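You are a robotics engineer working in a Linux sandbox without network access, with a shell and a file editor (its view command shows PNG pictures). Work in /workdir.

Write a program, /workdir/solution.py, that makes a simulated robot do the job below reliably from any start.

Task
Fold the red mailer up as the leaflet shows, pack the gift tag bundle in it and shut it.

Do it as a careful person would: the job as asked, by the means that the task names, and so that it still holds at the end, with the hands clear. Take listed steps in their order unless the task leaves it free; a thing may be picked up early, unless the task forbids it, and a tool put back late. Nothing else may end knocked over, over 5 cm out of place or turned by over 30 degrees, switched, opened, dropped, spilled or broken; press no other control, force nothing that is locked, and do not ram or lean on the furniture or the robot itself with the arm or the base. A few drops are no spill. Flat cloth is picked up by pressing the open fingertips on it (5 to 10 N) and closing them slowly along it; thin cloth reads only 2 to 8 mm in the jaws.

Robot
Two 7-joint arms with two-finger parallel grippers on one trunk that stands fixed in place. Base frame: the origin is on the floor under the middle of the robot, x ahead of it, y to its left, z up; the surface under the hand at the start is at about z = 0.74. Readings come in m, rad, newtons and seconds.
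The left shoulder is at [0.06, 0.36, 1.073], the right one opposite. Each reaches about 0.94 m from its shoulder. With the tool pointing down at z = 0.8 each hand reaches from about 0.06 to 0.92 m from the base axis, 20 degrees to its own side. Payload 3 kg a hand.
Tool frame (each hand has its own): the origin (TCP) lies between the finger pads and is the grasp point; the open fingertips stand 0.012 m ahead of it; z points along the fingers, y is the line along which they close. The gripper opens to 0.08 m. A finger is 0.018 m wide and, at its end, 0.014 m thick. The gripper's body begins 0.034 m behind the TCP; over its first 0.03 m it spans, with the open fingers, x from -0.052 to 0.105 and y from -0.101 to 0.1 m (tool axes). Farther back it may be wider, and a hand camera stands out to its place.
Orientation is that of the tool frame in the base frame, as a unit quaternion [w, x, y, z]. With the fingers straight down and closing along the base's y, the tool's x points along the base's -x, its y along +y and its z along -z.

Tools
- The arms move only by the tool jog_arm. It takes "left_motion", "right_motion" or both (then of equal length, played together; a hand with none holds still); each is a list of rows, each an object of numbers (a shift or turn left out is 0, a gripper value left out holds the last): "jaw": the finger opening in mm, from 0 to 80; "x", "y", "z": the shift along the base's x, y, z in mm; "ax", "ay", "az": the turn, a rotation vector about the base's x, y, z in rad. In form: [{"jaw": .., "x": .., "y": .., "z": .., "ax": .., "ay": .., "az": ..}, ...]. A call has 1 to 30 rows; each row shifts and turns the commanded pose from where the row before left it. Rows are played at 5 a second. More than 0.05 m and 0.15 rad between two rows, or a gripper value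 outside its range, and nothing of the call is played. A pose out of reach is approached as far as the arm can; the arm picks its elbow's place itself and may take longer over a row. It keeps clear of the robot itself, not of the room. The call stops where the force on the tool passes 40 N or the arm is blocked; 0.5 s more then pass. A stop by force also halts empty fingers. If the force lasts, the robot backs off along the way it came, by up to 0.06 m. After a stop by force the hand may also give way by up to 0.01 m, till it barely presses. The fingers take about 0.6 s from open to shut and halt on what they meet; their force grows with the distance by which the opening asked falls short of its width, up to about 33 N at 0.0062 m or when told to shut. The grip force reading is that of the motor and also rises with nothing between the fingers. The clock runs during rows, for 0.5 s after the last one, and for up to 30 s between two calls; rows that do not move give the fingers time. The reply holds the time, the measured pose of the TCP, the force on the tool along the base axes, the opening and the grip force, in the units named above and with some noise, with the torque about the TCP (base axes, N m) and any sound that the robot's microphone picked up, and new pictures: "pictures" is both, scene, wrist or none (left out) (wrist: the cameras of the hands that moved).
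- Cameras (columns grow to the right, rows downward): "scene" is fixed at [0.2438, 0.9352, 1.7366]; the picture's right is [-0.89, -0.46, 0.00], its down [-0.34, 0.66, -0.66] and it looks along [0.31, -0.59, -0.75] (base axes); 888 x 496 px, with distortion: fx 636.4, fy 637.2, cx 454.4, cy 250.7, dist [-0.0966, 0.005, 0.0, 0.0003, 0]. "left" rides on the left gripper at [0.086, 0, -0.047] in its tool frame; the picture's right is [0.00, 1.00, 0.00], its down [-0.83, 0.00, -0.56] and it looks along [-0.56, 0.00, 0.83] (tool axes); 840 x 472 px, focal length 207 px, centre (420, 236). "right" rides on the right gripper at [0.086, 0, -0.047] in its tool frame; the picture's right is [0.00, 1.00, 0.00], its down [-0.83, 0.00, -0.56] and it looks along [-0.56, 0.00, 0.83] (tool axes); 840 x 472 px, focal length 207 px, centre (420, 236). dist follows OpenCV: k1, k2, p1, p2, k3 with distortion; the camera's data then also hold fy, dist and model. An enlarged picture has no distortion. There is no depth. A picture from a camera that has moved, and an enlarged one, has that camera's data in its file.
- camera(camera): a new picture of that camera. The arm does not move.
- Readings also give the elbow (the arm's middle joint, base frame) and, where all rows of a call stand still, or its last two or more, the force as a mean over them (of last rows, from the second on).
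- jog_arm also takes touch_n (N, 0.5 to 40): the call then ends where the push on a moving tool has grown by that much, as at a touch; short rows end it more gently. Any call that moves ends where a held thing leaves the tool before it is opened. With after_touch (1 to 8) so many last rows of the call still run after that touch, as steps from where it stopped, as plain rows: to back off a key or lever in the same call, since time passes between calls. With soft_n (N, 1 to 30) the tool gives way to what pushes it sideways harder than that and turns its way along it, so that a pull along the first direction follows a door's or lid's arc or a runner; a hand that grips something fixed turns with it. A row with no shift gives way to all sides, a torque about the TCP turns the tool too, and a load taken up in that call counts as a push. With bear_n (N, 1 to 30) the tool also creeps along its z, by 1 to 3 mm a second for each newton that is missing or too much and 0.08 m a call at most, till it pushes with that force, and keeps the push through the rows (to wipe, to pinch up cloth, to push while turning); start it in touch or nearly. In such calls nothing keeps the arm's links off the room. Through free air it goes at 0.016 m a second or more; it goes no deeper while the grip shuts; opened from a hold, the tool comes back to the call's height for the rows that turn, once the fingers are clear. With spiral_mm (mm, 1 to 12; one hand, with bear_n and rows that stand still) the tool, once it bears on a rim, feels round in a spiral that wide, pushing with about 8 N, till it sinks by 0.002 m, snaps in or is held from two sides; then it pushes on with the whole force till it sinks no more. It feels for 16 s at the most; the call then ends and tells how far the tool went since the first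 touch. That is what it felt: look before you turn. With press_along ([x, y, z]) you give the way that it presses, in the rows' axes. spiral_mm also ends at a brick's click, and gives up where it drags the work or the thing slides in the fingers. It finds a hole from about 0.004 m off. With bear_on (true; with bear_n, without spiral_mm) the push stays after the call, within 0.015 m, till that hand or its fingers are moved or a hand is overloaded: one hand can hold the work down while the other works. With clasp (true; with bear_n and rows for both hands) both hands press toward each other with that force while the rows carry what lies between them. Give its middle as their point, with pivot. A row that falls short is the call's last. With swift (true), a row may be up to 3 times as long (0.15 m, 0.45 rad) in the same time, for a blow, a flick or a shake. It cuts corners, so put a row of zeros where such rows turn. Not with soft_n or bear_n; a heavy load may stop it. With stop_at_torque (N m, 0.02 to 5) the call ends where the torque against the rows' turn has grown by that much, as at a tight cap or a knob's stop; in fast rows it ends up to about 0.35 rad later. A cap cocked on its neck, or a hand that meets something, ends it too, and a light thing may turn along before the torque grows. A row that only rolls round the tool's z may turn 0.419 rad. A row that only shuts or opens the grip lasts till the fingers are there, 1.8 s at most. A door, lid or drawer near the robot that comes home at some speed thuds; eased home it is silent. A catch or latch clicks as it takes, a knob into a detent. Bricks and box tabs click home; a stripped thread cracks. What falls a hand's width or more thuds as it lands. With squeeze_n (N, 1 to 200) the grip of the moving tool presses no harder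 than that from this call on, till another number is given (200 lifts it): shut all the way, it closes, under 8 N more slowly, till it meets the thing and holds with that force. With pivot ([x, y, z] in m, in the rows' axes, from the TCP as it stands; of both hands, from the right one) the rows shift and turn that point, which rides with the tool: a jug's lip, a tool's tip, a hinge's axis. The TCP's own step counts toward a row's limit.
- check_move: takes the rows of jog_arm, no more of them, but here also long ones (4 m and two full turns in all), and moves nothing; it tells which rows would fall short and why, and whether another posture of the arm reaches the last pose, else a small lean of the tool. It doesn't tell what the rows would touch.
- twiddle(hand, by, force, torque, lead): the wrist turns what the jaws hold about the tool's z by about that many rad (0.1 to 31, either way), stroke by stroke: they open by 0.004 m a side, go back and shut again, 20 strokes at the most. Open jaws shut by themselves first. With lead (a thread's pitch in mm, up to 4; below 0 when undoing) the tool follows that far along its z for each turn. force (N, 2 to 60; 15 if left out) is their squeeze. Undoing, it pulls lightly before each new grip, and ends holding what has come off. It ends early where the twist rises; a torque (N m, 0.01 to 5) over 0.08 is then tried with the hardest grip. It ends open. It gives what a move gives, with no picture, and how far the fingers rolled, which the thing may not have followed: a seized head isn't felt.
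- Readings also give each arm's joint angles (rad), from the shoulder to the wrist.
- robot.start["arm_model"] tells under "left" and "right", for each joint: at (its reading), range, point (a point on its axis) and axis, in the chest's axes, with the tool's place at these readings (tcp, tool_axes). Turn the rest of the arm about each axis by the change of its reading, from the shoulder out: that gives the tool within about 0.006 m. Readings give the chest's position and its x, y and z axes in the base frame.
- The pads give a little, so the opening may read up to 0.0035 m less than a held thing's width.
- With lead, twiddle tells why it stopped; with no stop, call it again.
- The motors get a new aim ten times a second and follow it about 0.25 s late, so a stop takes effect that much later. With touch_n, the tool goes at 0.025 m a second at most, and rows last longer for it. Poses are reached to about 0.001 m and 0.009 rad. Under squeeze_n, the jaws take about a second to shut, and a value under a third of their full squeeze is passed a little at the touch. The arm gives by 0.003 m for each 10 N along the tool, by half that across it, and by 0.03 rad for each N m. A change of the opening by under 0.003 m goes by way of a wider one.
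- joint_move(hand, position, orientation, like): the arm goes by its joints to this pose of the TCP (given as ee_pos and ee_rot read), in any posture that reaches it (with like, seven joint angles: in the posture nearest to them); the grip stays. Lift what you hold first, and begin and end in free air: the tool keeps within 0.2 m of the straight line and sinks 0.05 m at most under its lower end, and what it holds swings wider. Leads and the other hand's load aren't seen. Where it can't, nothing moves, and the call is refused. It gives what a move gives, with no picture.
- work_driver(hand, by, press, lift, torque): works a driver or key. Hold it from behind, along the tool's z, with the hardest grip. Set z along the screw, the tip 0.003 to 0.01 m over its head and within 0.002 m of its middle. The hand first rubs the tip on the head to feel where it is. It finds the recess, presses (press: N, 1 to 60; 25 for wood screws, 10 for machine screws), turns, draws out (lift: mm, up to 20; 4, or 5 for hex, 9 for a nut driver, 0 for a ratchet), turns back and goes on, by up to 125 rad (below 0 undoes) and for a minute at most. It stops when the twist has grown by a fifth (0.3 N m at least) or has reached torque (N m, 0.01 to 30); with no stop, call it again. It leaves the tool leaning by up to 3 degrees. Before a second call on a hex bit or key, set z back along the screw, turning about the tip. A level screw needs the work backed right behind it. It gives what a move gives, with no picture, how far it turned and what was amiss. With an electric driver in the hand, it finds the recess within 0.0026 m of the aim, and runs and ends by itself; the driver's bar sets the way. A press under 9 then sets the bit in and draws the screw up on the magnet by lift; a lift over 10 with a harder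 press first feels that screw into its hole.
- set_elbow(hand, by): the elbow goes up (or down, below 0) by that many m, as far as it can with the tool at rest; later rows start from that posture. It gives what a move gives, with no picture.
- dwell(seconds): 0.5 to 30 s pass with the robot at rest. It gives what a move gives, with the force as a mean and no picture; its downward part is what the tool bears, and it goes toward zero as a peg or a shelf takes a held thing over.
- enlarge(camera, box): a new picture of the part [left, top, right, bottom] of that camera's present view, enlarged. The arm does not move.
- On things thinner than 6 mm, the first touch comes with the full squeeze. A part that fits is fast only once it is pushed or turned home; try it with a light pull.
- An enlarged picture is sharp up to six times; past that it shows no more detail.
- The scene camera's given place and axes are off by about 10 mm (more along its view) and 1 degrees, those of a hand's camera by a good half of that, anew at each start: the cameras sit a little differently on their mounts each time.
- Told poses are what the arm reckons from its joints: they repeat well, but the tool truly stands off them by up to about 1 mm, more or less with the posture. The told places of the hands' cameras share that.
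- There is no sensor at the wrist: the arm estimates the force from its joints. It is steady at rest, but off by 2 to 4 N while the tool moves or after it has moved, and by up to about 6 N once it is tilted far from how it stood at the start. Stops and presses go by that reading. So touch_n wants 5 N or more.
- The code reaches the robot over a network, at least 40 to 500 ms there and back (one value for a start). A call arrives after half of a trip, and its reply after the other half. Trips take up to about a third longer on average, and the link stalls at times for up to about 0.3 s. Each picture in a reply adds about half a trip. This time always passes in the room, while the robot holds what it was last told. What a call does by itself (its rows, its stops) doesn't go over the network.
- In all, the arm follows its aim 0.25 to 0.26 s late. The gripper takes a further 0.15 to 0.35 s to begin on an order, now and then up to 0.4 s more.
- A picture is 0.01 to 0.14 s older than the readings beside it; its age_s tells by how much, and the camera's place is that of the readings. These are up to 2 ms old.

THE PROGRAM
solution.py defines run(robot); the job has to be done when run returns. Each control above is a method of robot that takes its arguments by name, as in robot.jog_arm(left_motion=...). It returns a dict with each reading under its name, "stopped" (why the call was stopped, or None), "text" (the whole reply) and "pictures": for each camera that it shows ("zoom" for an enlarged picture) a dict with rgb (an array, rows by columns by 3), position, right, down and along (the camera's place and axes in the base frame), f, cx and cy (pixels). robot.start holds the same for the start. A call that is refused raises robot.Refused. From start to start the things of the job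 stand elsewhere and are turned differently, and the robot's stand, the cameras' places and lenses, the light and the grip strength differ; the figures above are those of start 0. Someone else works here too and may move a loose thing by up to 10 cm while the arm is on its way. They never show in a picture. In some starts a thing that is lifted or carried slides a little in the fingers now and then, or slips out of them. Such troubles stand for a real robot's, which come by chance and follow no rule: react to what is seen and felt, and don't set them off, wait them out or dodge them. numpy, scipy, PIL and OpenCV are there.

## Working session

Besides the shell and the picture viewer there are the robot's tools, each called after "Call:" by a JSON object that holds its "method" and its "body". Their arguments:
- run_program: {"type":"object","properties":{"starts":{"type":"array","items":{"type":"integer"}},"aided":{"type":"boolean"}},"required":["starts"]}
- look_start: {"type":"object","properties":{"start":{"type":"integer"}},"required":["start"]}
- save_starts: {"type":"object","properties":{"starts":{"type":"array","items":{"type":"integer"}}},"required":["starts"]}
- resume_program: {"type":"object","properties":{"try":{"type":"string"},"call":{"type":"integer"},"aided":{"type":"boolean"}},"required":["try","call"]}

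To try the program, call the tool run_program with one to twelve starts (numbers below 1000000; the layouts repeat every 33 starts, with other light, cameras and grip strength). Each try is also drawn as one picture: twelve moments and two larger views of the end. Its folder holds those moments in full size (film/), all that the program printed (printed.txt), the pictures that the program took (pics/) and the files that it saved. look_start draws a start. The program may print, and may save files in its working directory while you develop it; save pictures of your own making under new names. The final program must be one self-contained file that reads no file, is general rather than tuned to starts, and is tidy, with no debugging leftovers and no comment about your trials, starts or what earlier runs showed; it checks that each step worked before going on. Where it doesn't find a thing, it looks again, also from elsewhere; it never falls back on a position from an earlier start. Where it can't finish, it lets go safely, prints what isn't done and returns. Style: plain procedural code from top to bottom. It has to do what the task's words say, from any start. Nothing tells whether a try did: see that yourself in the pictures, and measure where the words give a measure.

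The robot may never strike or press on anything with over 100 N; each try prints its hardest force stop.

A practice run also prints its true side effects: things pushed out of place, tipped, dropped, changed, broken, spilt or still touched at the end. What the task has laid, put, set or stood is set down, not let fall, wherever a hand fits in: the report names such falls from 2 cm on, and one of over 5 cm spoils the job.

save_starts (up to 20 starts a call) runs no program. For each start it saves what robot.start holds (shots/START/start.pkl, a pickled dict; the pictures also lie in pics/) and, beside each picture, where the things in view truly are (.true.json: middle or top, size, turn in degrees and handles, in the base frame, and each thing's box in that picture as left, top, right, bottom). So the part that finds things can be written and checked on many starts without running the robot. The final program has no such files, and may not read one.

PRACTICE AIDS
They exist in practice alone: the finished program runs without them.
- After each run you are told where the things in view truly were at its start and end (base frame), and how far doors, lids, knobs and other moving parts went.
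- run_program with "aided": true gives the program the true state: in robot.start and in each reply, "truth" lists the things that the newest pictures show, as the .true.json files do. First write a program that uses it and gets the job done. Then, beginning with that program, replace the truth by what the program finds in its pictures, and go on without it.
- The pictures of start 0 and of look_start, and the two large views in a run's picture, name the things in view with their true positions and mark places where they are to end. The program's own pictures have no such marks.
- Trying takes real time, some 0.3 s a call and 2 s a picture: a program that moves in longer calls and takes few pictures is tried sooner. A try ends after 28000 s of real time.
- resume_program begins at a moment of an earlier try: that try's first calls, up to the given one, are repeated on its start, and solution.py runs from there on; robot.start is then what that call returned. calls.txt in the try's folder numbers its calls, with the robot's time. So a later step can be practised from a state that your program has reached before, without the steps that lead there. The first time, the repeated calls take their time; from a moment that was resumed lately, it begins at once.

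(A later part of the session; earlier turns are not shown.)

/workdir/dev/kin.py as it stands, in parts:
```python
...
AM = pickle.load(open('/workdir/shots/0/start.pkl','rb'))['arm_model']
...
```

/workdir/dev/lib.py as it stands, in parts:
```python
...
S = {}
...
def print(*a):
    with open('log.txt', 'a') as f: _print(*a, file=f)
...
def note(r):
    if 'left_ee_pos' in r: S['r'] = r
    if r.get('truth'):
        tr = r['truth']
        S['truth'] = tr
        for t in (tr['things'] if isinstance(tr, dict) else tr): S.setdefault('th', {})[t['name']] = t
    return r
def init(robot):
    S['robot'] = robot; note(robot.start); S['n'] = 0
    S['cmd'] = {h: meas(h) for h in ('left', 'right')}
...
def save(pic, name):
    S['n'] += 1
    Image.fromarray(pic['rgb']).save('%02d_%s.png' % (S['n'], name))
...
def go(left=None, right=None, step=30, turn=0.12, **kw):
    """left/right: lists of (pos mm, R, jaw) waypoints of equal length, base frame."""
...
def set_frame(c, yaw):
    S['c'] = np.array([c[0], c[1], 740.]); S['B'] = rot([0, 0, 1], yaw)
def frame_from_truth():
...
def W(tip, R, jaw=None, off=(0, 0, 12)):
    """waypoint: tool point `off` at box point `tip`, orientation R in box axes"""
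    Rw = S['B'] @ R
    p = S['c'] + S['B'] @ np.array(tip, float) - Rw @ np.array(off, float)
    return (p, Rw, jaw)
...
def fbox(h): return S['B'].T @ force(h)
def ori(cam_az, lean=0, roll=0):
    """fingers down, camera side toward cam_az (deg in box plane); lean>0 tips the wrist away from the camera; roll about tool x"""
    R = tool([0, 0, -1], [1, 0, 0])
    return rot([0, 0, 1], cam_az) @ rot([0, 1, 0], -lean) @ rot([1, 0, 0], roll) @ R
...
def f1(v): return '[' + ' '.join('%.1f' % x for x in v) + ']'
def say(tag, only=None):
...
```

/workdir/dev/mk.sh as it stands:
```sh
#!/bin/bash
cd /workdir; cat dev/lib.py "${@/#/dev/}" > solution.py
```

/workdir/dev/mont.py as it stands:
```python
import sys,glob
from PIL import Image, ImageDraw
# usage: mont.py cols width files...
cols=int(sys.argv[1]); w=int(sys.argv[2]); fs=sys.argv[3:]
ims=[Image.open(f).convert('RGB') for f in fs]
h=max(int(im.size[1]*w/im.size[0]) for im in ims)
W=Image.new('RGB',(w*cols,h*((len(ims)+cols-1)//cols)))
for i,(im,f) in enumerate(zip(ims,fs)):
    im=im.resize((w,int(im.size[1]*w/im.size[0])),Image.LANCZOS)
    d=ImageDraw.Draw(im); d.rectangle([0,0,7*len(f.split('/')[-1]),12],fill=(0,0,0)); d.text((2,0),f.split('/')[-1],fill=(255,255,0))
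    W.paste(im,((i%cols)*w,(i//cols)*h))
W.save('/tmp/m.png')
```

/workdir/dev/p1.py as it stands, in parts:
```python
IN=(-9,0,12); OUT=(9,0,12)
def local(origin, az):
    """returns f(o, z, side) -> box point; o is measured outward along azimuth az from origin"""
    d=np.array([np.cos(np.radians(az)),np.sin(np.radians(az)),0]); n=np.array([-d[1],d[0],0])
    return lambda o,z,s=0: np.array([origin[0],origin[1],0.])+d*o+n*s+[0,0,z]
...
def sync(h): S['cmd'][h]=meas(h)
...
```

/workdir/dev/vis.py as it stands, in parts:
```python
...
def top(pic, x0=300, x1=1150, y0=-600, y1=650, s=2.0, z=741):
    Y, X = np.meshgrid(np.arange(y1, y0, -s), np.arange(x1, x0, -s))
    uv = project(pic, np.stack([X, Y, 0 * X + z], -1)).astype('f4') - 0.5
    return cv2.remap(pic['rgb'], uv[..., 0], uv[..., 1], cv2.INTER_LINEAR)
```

Call:
{"method": "run_program", "body": {"starts": [15], "aided": true}}

```text
start 15: the program ran to its end; ended at 61 s after 38 calls; force stops 1, the hardest at 40 N; side effects: none; picture: runs/015_start15/film.png
truly, at the start (base frame, m): red mailer middle [0.595, 0.052, 0.741], turned -17.0 degrees; gift tag bundle middle [0.664, -0.204, 0.751], turned 82.0 degrees; red mailer inside top [0.596, 0.056, 0.742], turned -17.0 degrees; red mailer lid middle [0.64, 0.201, 0.741], turned to -0.0 degrees (shut 90.0, open 0.0); red mailer back wall middle [0.618, 0.127, 0.741], turned to -0.0 degrees (shut 90.0, open 0.0); red mailer left lid wing middle [0.549, 0.231, 0.741], turned to 0.0 degrees (shut 90.0, open 0.0); red mailer left back ear middle [0.515, 0.156, 0.741], turned to 0.0 degrees (shut 90.0, open 0.0); red mailer tuck flap middle [0.662, 0.272, 0.741], turned to -0.0 degrees (shut 90.0, open 0.0); red mailer right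 lid wing middle [0.733, 0.175, 0.741], turned to 0.0 degrees (shut 90.0, open 0.0); red mailer right back ear middle [0.719, 0.094, 0.741], turned to 0.0 degrees (shut 90.0, open 0.0); red mailer left outer wall middle [0.489, 0.084, 0.741], turned to -0.0 degrees (shut 90.0, open 0.0); red mailer left wall top middle [0.463, 0.092, 0.741], turned to 0.0 degrees (shut 90.0, open 0.0); red mailer left inner wall middle [0.437, 0.1, 0.741], turned to 0.0 degrees (shut 90.0, open 0.0); red mailer right outer wall middle [0.701, 0.02, 0.741], turned to -0.0 degrees (shut 90.0, open 0.0); red mailer front wall middle [0.572, -0.023, 0.741], turned to 0.0 degrees (shut 90.0, open 0.0); red mailer right wall top middle [0.727, 0.012, 0.741], turned to 0.0 degrees (shut 90.0, open 0.0)
truly, at the end (base frame, m): red mailer middle [0.598, 0.054, 0.741], turned -17.0 degrees; gift tag bundle middle [0.664, -0.204, 0.751], turned 82.0 degrees; red mailer inside top [0.6, 0.058, 0.742], turned -17.0 degrees; red mailer front wall middle [0.576, -0.02, 0.741], turned to 0.0 degrees (shut 90.0, open 0.0); red mailer back wall middle [0.621, 0.13, 0.741], turned to 0.0 degrees (shut 90.0, open 0.0); red mailer left front ear middle [0.474, 0.012, 0.741], turned to 0.1 degrees (shut 90.0, open 0.0); red mailer right front ear middle [0.678, -0.05, 0.741], turned to 0.1 degrees (shut 90.0, open 0.0); red mailer left back ear middle [0.519, 0.159, 0.741], turned to 0.1 degrees (shut 90.0, open 0.0); red mailer left outer wall middle [0.492, 0.087, 0.741], turned to 0.1 degrees (shut 90.0, open 0.0); red mailer right back ear middle [0.723, 0.097, 0.741], turned to 0.0 degrees (shut 90.0, open 0.0); red mailer right outer wall middle [0.705, 0.022, 0.741], turned to 0.0 degrees (shut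 90.0, open 0.0); red mailer lid middle [0.644, 0.203, 0.741], turned to -0.0 degrees (shut 90.0, open 0.0); red mailer left wall top middle [0.466, 0.095, 0.741], turned to -0.0 degrees (shut 90.0, open 0.0); red mailer right wall top middle [0.731, 0.014, 0.741], turned to -0.0 degrees (shut 90.0, open 0.0); red mailer left lid wing middle [0.553, 0.233, 0.741], turned to 0.0 degrees (shut 90.0, open 0.0); red mailer right lid wing middle [0.736, 0.177, 0.741], turned to 0.0 degrees (shut 90.0, open 0.0)
truly, parts that move: red mailer lid turns from 90 (shut) to 0 (open) degrees: -0 at the start, -0 to 7.1 on the way, -0 at the end; red mailer back wall turns from 90 (shut) to 0 (open) degrees: -0 at the start, -0 to -0 on the way, 0 at the end; red mailer left lid wing turns from 90 (shut) to 0 (open) degrees: 0 at the start, 0 to 0 on the way, 0 at the end; red mailer left back ear turns from 90 (shut) to 0 (open) degrees: 0 at the start, 0 to 0.1 on the way, 0.1 at the end; red mailer tuck flap turns from 90 (shut) to 0 (open) degrees: -0 at the start, -0 to 9.8 on the way, 0.6 at the end; red mailer right lid wing turns from 90 (shut) to 0 (open) degrees: 0 at the start, 0 to 0 on the way, 0 at the end; red mailer right back ear turns from 90 (shut) to 0 (open) degrees: 0 at the start, 0 to 0 on the way, 0 at the end; red mailer left outer wall turns from 90 (shut) to 0 (open) degrees: -0 at the start, -0 to 0.1 on the way, 0.1 at the end
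```

```bash
cd /workdir; d=$(ls -d runs/*|tail -1); cat $d/log.txt; tail -3 $d/calls.txt
```

```text
frame [595.  52. 740.] -17.08
hold t=8 L [-0.6 269.3 130.6] [-0.0 2.1 0.1] R [0.3 69.1 4.8] [-3.1 -4.1 9.3] |  [1.0 0.3 1.0] y-17 t0
near t=11 L [-0.2 266.3 0.2] [-0.1 1.9 3.4] R [0.5 69.3 4.8] [-2.5 -1.8 8.2] |  [1.0 0.3 1.0] y-17 t0
bite t=13 L [-1.1 262.2 0.4] [-2.3 7.7 3.9] R [0.5 69.3 4.8] [-2.6 -2.3 7.7] |  [1.0 0.3 1.0] y-17 t0
lifted t=16 L [-1.2 258.4 26.2] [1.9 12.9 2.0] R [0.8 68.1 4.9] [-2.7 -8.4 10.1] | l=7 tf=10 [1.2 -0.7 1.0] y-17 t0
released t=17 L [-0.8 269.0 5.3] [-0.6 0.5 1.7] R [1.1 68.4 4.9] [-2.7 -7.5 11.0] | tf=1 [1.2 -0.7 1.0] y-17 t0
bite2 t=19 L [-1.0 260.8 3.3] [-0.3 2.8 0.3] R [1.1 68.7 4.9] [-1.4 -4.9 9.7] | tf=1 [1.0 0.3 1.0] y-17 t0
lift14 t=20 L [-0.7 257.1 9.0] [-1.1 0.4 -1.3] R [1.1 68.8 4.9] [-2.3 -6.7 10.7] | tf=1 [1.0 0.3 1.0] y-17 t0
lift30 t=22 L [-0.4 248.3 16.6] [-0.7 1.0 -1.8] R [1.2 68.8 4.9] [-1.7 -6.3 9.3] | tf=1 [1.0 0.3 1.0] y-17 t0
lift45 t=23 L [-1.3 240.9 22.0] [-1.9 3.0 -1.3] R [1.1 68.9 5.1] [-1.8 -5.9 9.3] | tf=1 [1.0 0.3 1.0] y-17 t0
tuck100 t=24 L [-0.7 209.6 32.8] [-0.3 2.2 0.4] R [1.1 68.9 5.1] [-1.2 -5.5 8.7] | tf=1 [1.0 0.3 1.0] y-17 t0
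rel t=26 L [-0.7 275.8 32.2] [-1.3 -0.7 0.6] R [1.2 69.0 5.1] [-0.7 -5.1 9.2] | tf=1 [1.0 0.3 1.0] y-17 t0
frame [595.8  52.  740. ] -16.94
hold t=35 L [-0.6 31.4 4.9] [-4.0 1.5 13.4] R [-1.4 -139.2 110.2] [0.0 0.2 0.4] |  [0.2 0.1 1.0] y-17 t0
near t=38 L [-0.3 31.3 4.9] [-4.1 2.3 13.3] R [-0.1 -115.7 0.1] [0.6 -3.0 2.2] |  [0.2 0.1 1.0] y-17 t0
STOPPED stopped in row 5 (left hand): the force on the tool passed its limit at 40 N (the readings are from after the stop); the commanded pose is now the measured one
bite t=40 L [0.3 32.4 5.3] [0.5 2.9 0.8] R [0.3 -111.3 0.2] [1.0 -1.0 0.0] |  [0.9 1.3 1.0] y-17 t0
lifted t=43 L [0.5 32.5 5.2] [0.1 1.6 -0.2] R [1.0 -100.4 26.3] [0.9 0.6 -1.3] |  [1.2 3.5 1.0] y-17 t0
released t=44 L [0.4 32.4 5.3] [-0.1 1.8 0.1] R [0.6 -118.4 3.8] [0.6 -1.4 0.5] |  [1.2 3.5 1.0] y-17 t0
bite2 t=46 L [0.5 32.4 5.3] [-0.7 2.3 0.6] R [1.0 -110.3 2.0] [0.6 -0.6 -1.2] |  [1.5 2.6 1.0] y-17 t0
lift14 t=47 L [0.5 32.5 5.3] [-1.1 2.1 1.0] R [-0.1 -105.8 8.5] [-1.3 -0.7 -0.9] |  [1.5 2.6 1.0] y-17 t0
lift30 t=49 L [0.6 32.4 5.3] [-0.7 2.3 1.8] R [1.0 -97.6 17.0] [0.2 -1.4 -2.0] |  [1.5 2.6 1.0] y-17 t0
lift45 t=50 L [0.5 32.5 5.3] [0.3 1.3 1.3] R [0.5 -88.7 23.7] [-0.0 -0.2 -2.0] |  [1.5 2.6 1.0] y-17 t0
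130 t=52 L [0.5 32.5 5.3] [0.1 1.2 0.5] R [0.2 -36.3 25.4] [-0.6 -1.0 -1.9] |  [1.5 2.6 1.0] y-17 t0
145 t=54 L [0.5 32.4 5.3] [0.1 0.7 0.0] R [0.1 -30.1 19.4] [-0.1 -1.6 -1.2] |  [1.5 2.6 1.0] y-17 t0
152 t=55 L [0.5 32.5 5.3] [-0.4 0.3 -0.5] R [0.5 -27.8 15.1] [-0.5 -1.6 -1.5] |  [1.5 2.6 1.0] y-17 t0
158 t=56 L [0.5 32.5 5.3] [-0.3 1.0 -0.9] R [0.0 -26.7 11.7] [-0.8 -1.7 -1.2] |  [1.5 2.6 1.0] y-17 t0
rel t=58 L [0.5 32.4 5.3] [0.8 1.3 -0.1] R [0.2 -81.8 31.2] [1.2 -0.6 -1.2] |  [1.5 2.6 1.0] y-17 t0
36 58.6 s jog_arm
37 60.2 s jog_arm
38 60.4 s enlarge
```

```bash
cd /workdir; d=$(ls -d runs/*|tail -1); ls $d/film; python3 dev/mont.py 2 800 $d/film/0[6-9]*.png
```

```text
00_0s.png
01_0s.png
02_6s.png
03_19s.png
04_24s.png
05_31s.png
06_31s.png
07_37s.png
08_43s.png
09_55s.png
10_60s.png
11_61s.png
```

View /tmp/m.png

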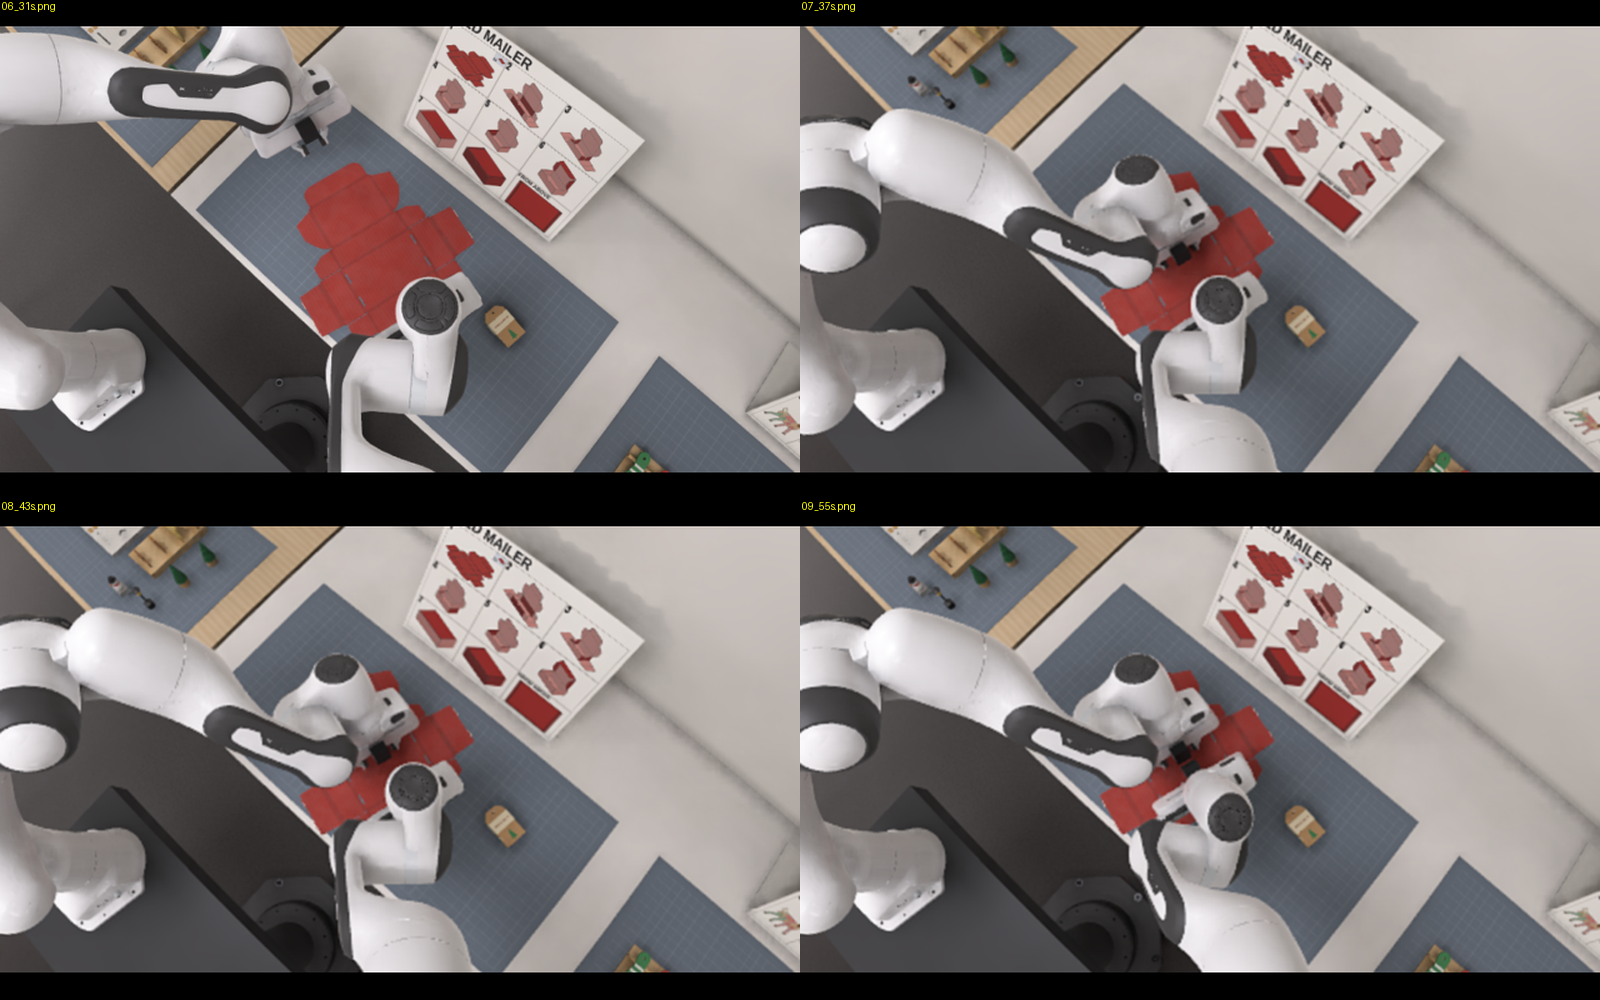

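```bash
cd /workdir; d=$(ls -d runs/*|tail -1); sed -n 18,28p $d/calls.txt; cat > dev/e10.py <<'EOF'
def run(robot):
    init(robot); set_frame((595.8,52.0),-16.94)
    print(robot.start['text'])
    P=local((0,-53.5),-90); R=ori(-90,0); L=49.5
    S['cmd']['right']=W(P(L+3,-1),R,30,IN)[:2]
    for k in range(1,9):
        r=go(right=[W(P(L+3-k,-1),R,30,IN)],step=1.2); say('k%d'%k); print(r['left_wrist_torque'],r['left_width'],r['left_grip_force'])
        if r['stopped']: print(r['text'])
EOF
dev/mk.sh p1.py e10.py
```

```text
18 30.9 s jog_arm
19 31.0 s camera
20 33.4 s jog_arm
21 35.2 s jog_arm
22 36.6 s jog_arm
23 38.3 s jog_arm
24 40.4 s jog_arm
25 43.0 s jog_arm
26 44.5 s jog_arm
27 46.0 s jog_arm
28 47.4 s jog_arm
```

Call:
{"method": "resume_program", "body": {"try": "015_start15", "call": 23, "aided": true}}

```text
start 15: the program ran to its end; ended at 46 s after 8 calls; force stops 2, the hardest at 40 N; side effects: tag mailer is still touched; picture: runs/016_start15/film.png
truly, at the start (base frame, m): red mailer middle [0.595, 0.052, 0.741], turned -17.0 degrees; gift tag bundle middle [0.664, -0.204, 0.751], turned 82.0 degrees; red mailer inside top [0.596, 0.056, 0.742], turned -17.0 degrees; red mailer lid middle [0.64, 0.201, 0.741], turned to -0.0 degrees (shut 90.0, open 0.0); red mailer back wall middle [0.618, 0.127, 0.741], turned to -0.0 degrees (shut 90.0, open 0.0); red mailer left lid wing middle [0.549, 0.231, 0.741], turned to 0.0 degrees (shut 90.0, open 0.0); red mailer left back ear middle [0.515, 0.156, 0.741], turned to 0.0 degrees (shut 90.0, open 0.0); red mailer tuck flap middle [0.662, 0.272, 0.741], turned to -0.0 degrees (shut 90.0, open 0.0); red mailer right lid wing middle [0.733, 0.175, 0.741], turned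 to 0.0 degrees (shut 90.0, open 0.0); red mailer right back ear middle [0.719, 0.094, 0.741], turned to 0.0 degrees (shut 90.0, open 0.0); red mailer left outer wall middle [0.489, 0.084, 0.741], turned to -0.0 degrees (shut 90.0, open 0.0); red mailer left wall top middle [0.463, 0.092, 0.741], turned to 0.0 degrees (shut 90.0, open 0.0); red mailer left inner wall middle [0.437, 0.1, 0.741], turned to 0.0 degrees (shut 90.0, open 0.0); red mailer right outer wall middle [0.701, 0.02, 0.741], turned to -0.0 degrees (shut 90.0, open 0.0); red mailer front wall middle [0.572, -0.023, 0.741], turned to 0.0 degrees (shut 90.0, open 0.0); red mailer right wall top middle [0.727, 0.012, 0.741], turned to 0.0 degrees (shut 90.0, open 0.0)
truly, at the end (base frame, m): red mailer middle [0.598, 0.055, 0.741], turned -17.0 degrees; gift tag bundle middle [0.664, -0.204, 0.751], turned 82.0 degrees; red mailer inside top [0.599, 0.059, 0.742], turned -17.0 degrees; red mailer front wall middle [0.575, -0.02, 0.741], turned to -0.0 degrees (shut 90.0, open 0.0); red mailer back wall middle [0.621, 0.13, 0.741], turned to 0.0 degrees (shut 90.0, open 0.0); red mailer right front ear middle [0.677, -0.05, 0.741], turned to 0.1 degrees (shut 90.0, open 0.0); red mailer left front ear middle [0.473, 0.013, 0.741], turned to 0.1 degrees (shut 90.0, open 0.0); red mailer left back ear middle [0.518, 0.16, 0.741], turned to 0.1 degrees (shut 90.0, open 0.0); red mailer left outer wall middle [0.491, 0.087, 0.741], turned to 0.0 degrees (shut 90.0, open 0.0); red mailer right back ear middle [0.722, 0.097, 0.741], turned to 0.0 degrees (shut 90.0, open 0.0); red mailer right outer wall middle [0.704, 0.022, 0.741], turned to 0.0 degrees (shut 90.0, open 0.0); red mailer lid middle [0.643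, 0.204, 0.741], turned to -0.0 degrees (shut 90.0, open 0.0); red mailer left wall top middle [0.465, 0.095, 0.741], turned to -0.0 degrees (shut 90.0, open 0.0); red mailer right wall top middle [0.73, 0.015, 0.741], turned to -0.0 degrees (shut 90.0, open 0.0); red mailer left lid wing middle [0.552, 0.234, 0.741], turned to 0.1 degrees (shut 90.0, open 0.0); red mailer right lid wing middle [0.735, 0.178, 0.741], turned to 0.0 degrees (shut 90.0, open 0.0)
truly, parts that move: red mailer lid turns from 90 (shut) to 0 (open) degrees: -0 at the start, -0 to 7.1 on the way, -0 at the end; red mailer back wall turns from 90 (shut) to 0 (open) degrees: -0 at the start, -0 to -0 on the way, 0 at the end; red mailer left lid wing turns from 90 (shut) to 0 (open) degrees: 0 at the start, 0 to 0.1 on the way, 0.1 at the end; red mailer left back ear turns from 90 (shut) to 0 (open) degrees: 0 at the start, 0 to 0.1 on the way, 0.1 at the end; red mailer tuck flap turns from 90 (shut) to 0 (open) degrees: -0 at the start, -0 to 9.8 on the way, 0.6 at the end; red mailer right lid wing turns from 90 (shut) to 0 (open) degrees: 0 at the start, 0 to 0 on the way, 0 at the end; red mailer right back ear turns from 90 (shut) to 0 (open) degrees: 0 at the start, 0 to 0 on the way, 0 at the end; red mailer left outer wall turns from 90 (shut) to 0 (open) degrees: -0 at the start, -0 to 0.1 on the way, 0 at the end
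```

```bash
cd /workdir; d=$(ls -d runs/*|tail -1); cat $d/log.txt | cut -c1-600
```

```text
t: 38.3
left_ee_pos: [0.6058, 0.0862, 0.7562]
left_ee_rot: [0.103, 0.792, 0.585, -0.138]
left_wrist_force: [-3.2, 3.4, 13.3]
left_wrist_torque: [-0.14, 0.06, 0.23]
left_width: 0.0598
left_grip_force: 0.9
left_joint angles: [-0.098, 0.798, 0.506, 1.962, -0.016, 0.457, -1.581]
left_elbow: [0.3389, 0.347, 1.2419]
right_ee_pos: [0.562, -0.0588, 0.7521]
right_ee_rot: [-0.001, -0.595, 0.804, -0.001]
right_wrist_force: [-0.3, -3.0, 2.2]
right_wrist_torque: [0.02, 0.02, 0.02]
right_width: 0.0301
right_grip_force: 0.1
right_joint angles: [0.325, 0.679, 0.197, 2.03, -0.283, 0.461, -0.541]
right_elbow: [0.3019, -0.261, 1.2679]
right joints allow a turn about the tool's z of: [3.142, -3.491]
chest position: [-0.0003, -0.0001, 1.0731]
chest axes: [[1.0, 0.0, 0.0004], [0.0, 1.0, 0.0], [-0.0004, 0.0, 1.0]]
k1 t=39 L [-0.4 31.6 4.9] [-4.1 2.3 13.3] R [0.2 -113.8 0.3] [1.9 -3.3 2.5] |  [0.2 0.1 1.0] y-17 t0
[-0.15, 0.06, 0.25] 0.0598 1.5
k2 t=40 L [-0.3 31.6 4.9] [-3.8 2.2 13.0] R [0.0 -112.9 0.2] [1.4 -2.2 1.9] |  [0.2 0.1 1.0] y-17 t0
[-0.13, 0.07, 0.23] 0.0598 1.0
k3 t=41 L [-0.3 31.6 4.9] [-3.5 2.3 12.9] R [-0.1 -112.6 0.2] [0.7 -4.3 2.2] |  [0.2 0.1 1.0] y-17 t0
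[-0.1, 0.1, 0.23] 0.0598 1.0
k4 t=42 L [-0.2 31.7 4.9] [-3.4 2.4 12.4] R [0.1 -112.5 0.2] [-0.4 -5.9 3.2] |  [0.2 0.1 1.0] y-17 t0
[-0.13, 0.14, 0.17] 0.0598 1.4
k5 t=42 L [-0.1 31.9 4.9] [-3.5 2.6 12.0] R [0.3 -112.3 0.2] [1.8 -6.2 2.1] |  [0.2 0.1 1.0] y-17 t0
[-0.17, 0.13, 0.19] 0.0598 0.9
STOPPED stopped in row 1 (left hand): the force on the tool passed its limit at 40 N (the readings are from after the stop); the commanded pose is now the measured one
k6 t=44 L [-0.5 32.2 5.3] [0.7 1.7 0.2] R [-0.2 -111.0 0.4] [-0.7 -0.7 0.7] |  [1.2 3.5 1.0] y-17 t0
[-0.17, 0.13, 0.11] 0.0598 0.1
t: 43.5
left_ee_pos: [0.6059, 0.0869, 0.7566]
left_ee_rot: [0.103, 0.792, 0.585, -0.14]
left_wrist_force: [1.2, 1.4, 0.2]
left_wrist_torque: [-0.17, 0.13, 0.11]
left_width: 0.0598
left_grip_force: 0.1
left_joint angles: [-0.101, 0.798, 0.508, 1.963, -0.016, 0.457, -1.583]
left_elbow: [0.3391, 0.348, 1.242]
right_ee_pos: [0.5633, -0.0541, 0.7524]
right_ee_rot: [-0.002, -0.595, 0.804, -0.002]
right_wrist_force: [-0.9, -0.5, 0.7]
right_wrist_torque: [0.22, -0.24, 0.05]
right_width: 0.0301
right_grip_force: 0.0
right_joint angles: [0.332, 0.684, 0.197, 2.016, -0.283, 0.471, -0.536]
right_elbow: [0.3028, -0.259, 1.2669]
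right joints allow a turn about the tool's z of: [3.142, -3.491]
chest position: [0.0001, -0.0001, 1.0731]
chest axes: [[1.0, 0.0, 0.0], [0.0, 1.0, 0.0], [0.0, 0.0, 1.0]]
stops so far: 1, the hardest at 40 N
stopped in row 1 (left hand): the force on the tool passed its limit at 40 N (the readings are from after the stop); the commanded pose is now the measured one
k7 t=45 L [-0.4 32.3 5.3] [0.4 1.9 0.2] R [1.2 -110.7 0.2] [1.8 -6.0 6.1] |  [1.2 3.5 1.0] y-17 t0
[-0.13, 0.08, 0.09] 0.0598 0.1
STOPPED stopped in row 1 (right hand): the force on the tool passed its limit at 40 N (the readings are from after the stop); the commanded pose is now the measured one
k8 t=46 L [-0.3 32.4 5.4] [-0.0 2.1 0.8] R [0.9 -109.5 0.1] [0.9 -0.8 -1.2] |  [1.2 3.5 1.0] y-17 t0
[-0.14, 0.09, 0.13] 0.0598 0.1
t: 45.8
left_ee_pos: [0.6061, 0.087, 0.7567]
left_ee_rot: [0.104, 0.792, 0.585, -0.139]
left_wrist_force: [0.6, 2.0, 0.8]
left_wrist_torque: [-0.14, 0.09, 0.13]
left_width: 0.0598
left_grip_force: 0.1
left_joint angles: [-0.101, 0.798, 0.51, 1.963, -0.016, 0.456, -1.583]
left_elbow: [0.3391, 0.348, 1.242]
right_ee_pos: [0.5648, -0.053, 0.7521]
right_ee_rot: [-0.002, -0.595, 0.804, -0.002]
right_wrist_force: [0.6, -1.0, -1.2]
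right_wrist_torque: [0.09, -0.14, -0.04]
right_width: 0.0301
right_grip_force: 0.0
right_joint angles: [0.333, 0.688, 0.197, 2.009, -0.283, 0.475, -0.536]
right_elbow: [0.303, -0.2591, 1.266]
right joints allow a turn about the tool's z of: [3.142, -3.491]
chest position: [0.0001, -0.0001, 1.0731]
chest axes: [[1.0, 0.0, 0.0], [0.0, 1.0, 0.0], [0.0, 0.0, 1.0]]
stops so far: 2, the hardest at 40 N
stopped in row 1 (right hand): the force on the tool passed its limit at 40 N (the readings are from after the stop); the commanded pose is now the measured one
```

```bash
cd /workdir; python3 -c "
import sys; sys.path.insert(0,'dev'); import kin; print(kin.LO,kin.HI)"; cat > dev/e11.py <<'EOF'
def run(robot):
    init(robot); note(robot.camera(camera='scene')); frame_from_truth()
    go(left=[W([0,261,130],ori(90,0),30,IN)],step=45,turn=0.15)
    def slide(tag,u,v,R,off,z0,deep,d,step):
        go(right=[W([u,v,z0+8],R,60,off)],step=30,turn=0.15); sync('right')
        go(right=[W([u,v,z0+2],R,60,off),W([u,v,z0],R,60,off),W([u,v,z0-deep],R,60,off)],step=3)
        f0=fbox('right')
        r=go(right=[W([u+d[0],v+d[1],z0-deep],R,60,off)],step=step)
        say('%s f0=%s'%(tag,f1(f0)))
        p,Rr=S['cmd']['right']; go(right=[(p+[0,0,deep+8],Rr)],step=8)
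    go(right=[W([0,-140,60],ori(-90,0),60,IN)],step=45,turn=0.15)
    for deep,step in ((0.5,1),(2,1),(4,1),(2,4),(4,4)):
        slide('mat d%.1f s%d'%(deep,step),0,-140,ori(-90,0),IN,0.2,deep,(0,12),step)
    for deep,step,d in ((3,3,20),(3,3,-20),(6,3,20),(6,3,-20),(4,10,40),(4,10,-40)):
        slide('card d%.1f s%d %d'%(deep,step,d),0,-d/2,ori(-90,0),IN,1.8,deep,(0,d),step)
    for deep,step,d in ((6,1,10),(6,1,-10)):
        slide('card20 d%.1f s%d %d'%(deep,step,d),0,0,ori(-90,-20),OUT,1.8,deep,(0,d),step)
EOF
dev/mk.sh p1.py e11.py
```

```text
[-2.86234 -1.72788 -2.86234  0.10472 -2.86234 -0.57596 -3.64774] [2.86234 1.72788 2.86234 3.03687 2.86234 3.12414 2.07694]
```

Call:
{"method": "run_program", "body": {"starts": [15], "aided": true}}

```text
start 15: the program ran to its end; ended at 80 s after 55 calls; force stops 6, the hardest at 40 N; side effects: none; picture: runs/017_start15/film.png
truly, at the start (base frame, m): red mailer middle [0.595, 0.052, 0.741], turned -17.0 degrees; gift tag bundle middle [0.664, -0.204, 0.751], turned 82.0 degrees; red mailer inside top [0.596, 0.056, 0.742], turned -17.0 degrees; red mailer lid middle [0.64, 0.201, 0.741], turned to -0.0 degrees (shut 90.0, open 0.0); red mailer back wall middle [0.618, 0.127, 0.741], turned to -0.0 degrees (shut 90.0, open 0.0); red mailer left lid wing middle [0.549, 0.231, 0.741], turned to 0.0 degrees (shut 90.0, open 0.0); red mailer left back ear middle [0.515, 0.156, 0.741], turned to 0.0 degrees (shut 90.0, open 0.0); red mailer tuck flap middle [0.662, 0.272, 0.741], turned to -0.0 degrees (shut 90.0, open 0.0); red mailer right lid wing middle [0.733, 0.175, 0.741], turned to 0.0 degrees (shut 90.0, open 0.0); red mailer right back ear middle [0.719, 0.094, 0.741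], turned to 0.0 degrees (shut 90.0, open 0.0); red mailer left outer wall middle [0.489, 0.084, 0.741], turned to -0.0 degrees (shut 90.0, open 0.0); red mailer left wall top middle [0.463, 0.092, 0.741], turned to 0.0 degrees (shut 90.0, open 0.0); red mailer left inner wall middle [0.437, 0.1, 0.741], turned to 0.0 degrees (shut 90.0, open 0.0); red mailer right outer wall middle [0.701, 0.02, 0.741], turned to -0.0 degrees (shut 90.0, open 0.0); red mailer front wall middle [0.572, -0.023, 0.741], turned to 0.0 degrees (shut 90.0, open 0.0); red mailer right wall top middle [0.727, 0.012, 0.741], turned to 0.0 degrees (shut 90.0, open 0.0)
truly, at the end (base frame, m): red mailer middle [0.598, 0.046, 0.741], turned -17.0 degrees; gift tag bundle middle [0.664, -0.204, 0.751], turned 82.0 degrees; red mailer inside top [0.599, 0.049, 0.742], turned -17.0 degrees; red mailer front wall middle [0.575, -0.029, 0.741], turned to 0.3 degrees (shut 90.0, open 0.0); red mailer back wall middle [0.622, 0.121, 0.741], turned to -0.0 degrees (shut 90.0, open 0.0); red mailer left outer wall middle [0.492, 0.079, 0.741], turned to 0.2 degrees (shut 90.0, open 0.0); red mailer right outer wall middle [0.704, 0.013, 0.741], turned to 0.0 degrees (shut 90.0, open 0.0); red mailer left front ear middle [0.474, 0.004, 0.741], turned to 0.1 degrees (shut 90.0, open 0.0); red mailer left back ear middle [0.519, 0.151, 0.741], turned to 0.0 degrees (shut 90.0, open 0.0); red mailer left wall top middle [0.466, 0.087, 0.741], turned to 0.0 degrees (shut 90.0, open 0.0); red mailer right front ear middle [0.677, -0.06, 0.741], turned to 0.1 degrees (shut 90.0, open 0.0); red mailer right back ear middle [0.723, 0.087, 0.741], turned to 0.4 degrees (shut 90.0, open 0.0); red mailer right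 wall top middle [0.73, 0.004, 0.741], turned to 0.0 degrees (shut 90.0, open 0.0); red mailer tuck flap middle [0.667, 0.265, 0.741], turned to -0.0 degrees (shut 90.0, open 0.0); red mailer lid middle [0.645, 0.194, 0.741], turned to 0.0 degrees (shut 90.0, open 0.0); red mailer left inner wall middle [0.44, 0.095, 0.741], turned to -0.0 degrees (shut 90.0, open 0.0)
truly, parts that move: red mailer lid turns from 90 (shut) to 0 (open) degrees: -0 at the start, -0 to -0 on the way, 0 at the end; red mailer back wall turns from 90 (shut) to 0 (open) degrees: -0 at the start, -0 to -0 on the way, -0 at the end; red mailer left lid wing turns from 90 (shut) to 0 (open) degrees: 0 at the start, 0 to 0 on the way, 0 at the end; red mailer left back ear turns from 90 (shut) to 0 (open) degrees: 0 at the start, 0 to 0 on the way, 0 at the end; red mailer tuck flap turns from 90 (shut) to 0 (open) degrees: -0 at the start, -0 to -0 on the way, -0 at the end; red mailer right lid wing turns from 90 (shut) to 0 (open) degrees: 0 at the start, 0 to 0 on the way, 0 at the end; red mailer right back ear turns from 90 (shut) to 0 (open) degrees: 0 at the start, 0 to 0.4 on the way, 0.4 at the end; red mailer left outer wall turns from 90 (shut) to 0 (open) degrees: -0 at the start, -0 to 0.2 on the way, 0.2 at the end
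```

```bash
cd /workdir; d=$(ls -d runs/*|tail -1); cat $d/log.txt | sed 's/L \[[^]]*\] \[[^]]*\]//' | cut -c1-170
```

```text
frame [595.  52. 740.] -17.08
mat d0.5 s1 f0=[0.7 -0.1 -0.7] t=12  R [0.0 -136.7 0.3] [0.8 0.1 -0.1] |  [0.0 0.0 1.0] y-17 t0
STOPPED stopped in row 4 (right hand): the force on the tool passed its limit at 40 N (the readings are from after the stop); the commanded pose is now the measured one
mat d2.0 s1 f0=[-0.4 -2.1 4.1] t=16  R [1.1 -147.5 0.1] [1.1 -0.8 0.3] |  [0.0 0.0 1.0] y-17 t0
STOPPED stopped in row 9 (right hand): the force on the tool passed its limit at 40 N (the readings are from after the stop); the commanded pose is now the measured one
mat d4.0 s1 f0=[-0.7 -4.7 10.2] t=23  R [1.4 -142.9 0.1] [0.7 -0.7 0.1] |  [0.0 0.0 1.0] y-17 t0
STOPPED stopped in row 3 (right hand): the force on the tool passed its limit at 40 N (the readings are from after the stop); the commanded pose is now the measured one
mat d2.0 s4 f0=[0.5 -2.2 4.5] t=27  R [0.1 -148.6 0.3] [0.8 -0.3 0.9] |  [0.0 0.0 1.0] y-17 t0
STOPPED stopped in row 3 (right hand): the force on the tool passed its limit at 40 N (the readings are from after the stop); the commanded pose is now the measured one
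mat d4.0 s4 f0=[0.0 -3.1 8.9] t=32  R [2.1 -144.3 0.0] [0.1 -0.4 -0.3] |  [0.0 0.0 1.0] y-17 t0
card d3.0 s3 20 f0=[-1.0 -1.6 5.1] t=38  R [-0.1 0.5 2.1] [1.7 -4.5 8.0] |  [0.2 9.5 1.0] y-17 t0
card d3.0 s3 -20 f0=[0.1 -1.2 3.7] t=44  R [0.1 -17.4 2.2] [0.8 2.3 6.9] |  [0.7 1.2 1.0] y-17 t0
STOPPED stopped in row 7 (right hand): the force on the tool passed its limit at 40 N (the readings are from after the stop); the commanded pose is now the measured one
card d6.0 s3 20 f0=[-1.5 -2.6 11.1] t=50  R [1.1 0.7 2.1] [0.2 -0.2 0.8] |  [1.3 12.9 1.0] y-17 t0
card d6.0 s3 -20 f0=[-1.2 -3.2 10.5] t=56  R [0.4 -15.1 2.1] [-1.0 3.2 8.8] |  [2.3 2.8 1.0] y-17 t0
STOPPED stopped in row 2 (right hand): the force on the tool passed its limit at 40 N (the readings are from after the stop); the commanded pose is now the measured one
card d4.0 s10 40 f0=[-1.5 -3.4 8.4] t=60  R [1.4 -23.1 2.2] [-0.3 -0.5 -0.3] |  [2.9 4.0 1.0] y-17 t0
card d4.0 s10 -40 f0=[1.2 -4.9 7.4] t=66  R [-1.0 -27.1 2.1] [0.2 2.6 6.7] |  [3.0 -6.4 1.0] y-17 t0
card20 d6.0 s1 10 f0=[-2.6 -5.0 11.9] t=72  R [2.7 17.5 5.2] [0.2 -5.2 10.2] |  [4.5 2.4 1.0] y-17 t0
card20 d6.0 s1 -10 f0=[-2.5 -5.7 10.3] t=79  R [0.6 1.0 5.1] [-0.7 3.6 9.9] |  [5.3 -3.6 1.0] y-17 t0
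```

```bash
cd /workdir; python3 - <<'EOF'
import sys,pickle; sys.path.insert(0,'dev')
import numpy as np, cv2, vis
from PIL import Image
st=pickle.load(open('shots/15/start.pkl','rb'))
pic=st['pictures']['scene']
im=vis.top(pic,x0=200,x1=1150,s=1.5).copy()
for x in range(200,1151,100):
    r=int((1150-x)/1.5); cv2.line(im,(0,r),(30,r),(255,255,0),1); cv2.putText(im,str(x),(32,r+4),0,0.4,(255,255,0),1)
for y in range(-600,651,100):
    c=int((650-y)/1.5); cv2.line(im,(c,0),(c,15),(255,255,0),1); cv2.putText(im,str(y),(c-12,28),0,0.4,(255,255,0),1)
Image.fromarray(im).save('/tmp/m.png')
import kin
for h in ('left','right'):
    m=kin.AM[h]; print(np.round(np.array(m['point'])*1000), np.round(m['axis'],2), m['tcp'])
EOF
```

```text
[[ 60. 360.   0.]
 [ 60. 360.   0.]
 [ -8. 357. 309.]
 [ 73. 361. 326.]
 [449. 380. 215.]
 [449. 380. 215.]
 [537. 384. 108.]] [[ 0.    0.   -1.  ]
 [-0.04  1.    0.  ]
 [ 0.21  0.01 -0.98]
 [-0.05  1.   -0.  ]
 [-0.88 -0.04  0.48]
 [-0.05  1.    0.  ]
 [-0.    0.    1.  ]] [0.5369, 0.3841, 0.0081]
[[  60. -360.    0.]
 [  60. -360.    0.]
 [  90. -348.  314.]
 [ 163. -311.  306.]
 [ 498. -142.  188.]
 [ 498. -142.  188.]
 [ 576. -102.   81.]] [[ 0.    0.    1.  ]
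 [-0.37  0.93  0.  ]
 [ 0.1   0.04  0.99]
 [-0.45  0.89  0.01]
 [ 0.77  0.4  -0.49]
 [-0.45  0.89  0.  ]
 [-0.    0.   -1.  ]] [0.5758, -0.1016, -0.0189]
```

View /tmp/m.png

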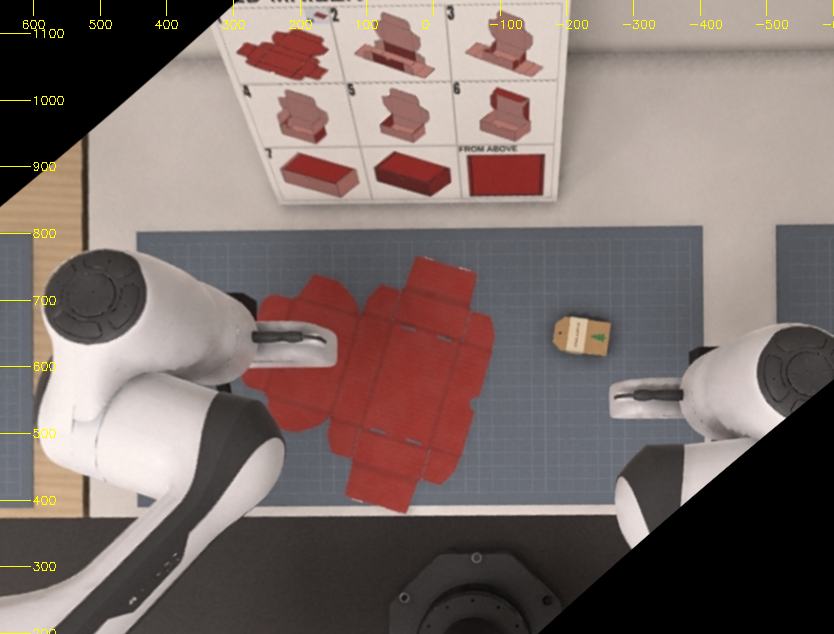

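```bash
cd /workdir; python3 - <<'EOF'
import sys,pickle; sys.path.insert(0,'dev')
import numpy as np, cv2, vis
from PIL import Image
ims=[]
for k in (0,15,3,27):
    st=pickle.load(open('shots/%d/start.pkl'%k,'rb'))
    pic=st['pictures']['scene']; s=2.0
    im=vis.top(pic,x0=-100,x1=700,y0=-600,y1=650,s=s).copy()
    im=(255*(im/255.)**0.6).astype('u1')
    for x in range(-100,701,100):
        r=int((700-x)/s); cv2.line(im,(0,r),(624,r),(255,255,0),1) if x in (200,300) else None; cv2.putText(im,str(x),(2,r+4),0,0.4,(255,255,0),1)
    ims.append(im)
Image.fromarray(np.vstack([np.hstack(ims[:2]),np.hstack(ims[2:])])).save('/tmp/m.png')
EOF
```

```text
(no output)
```

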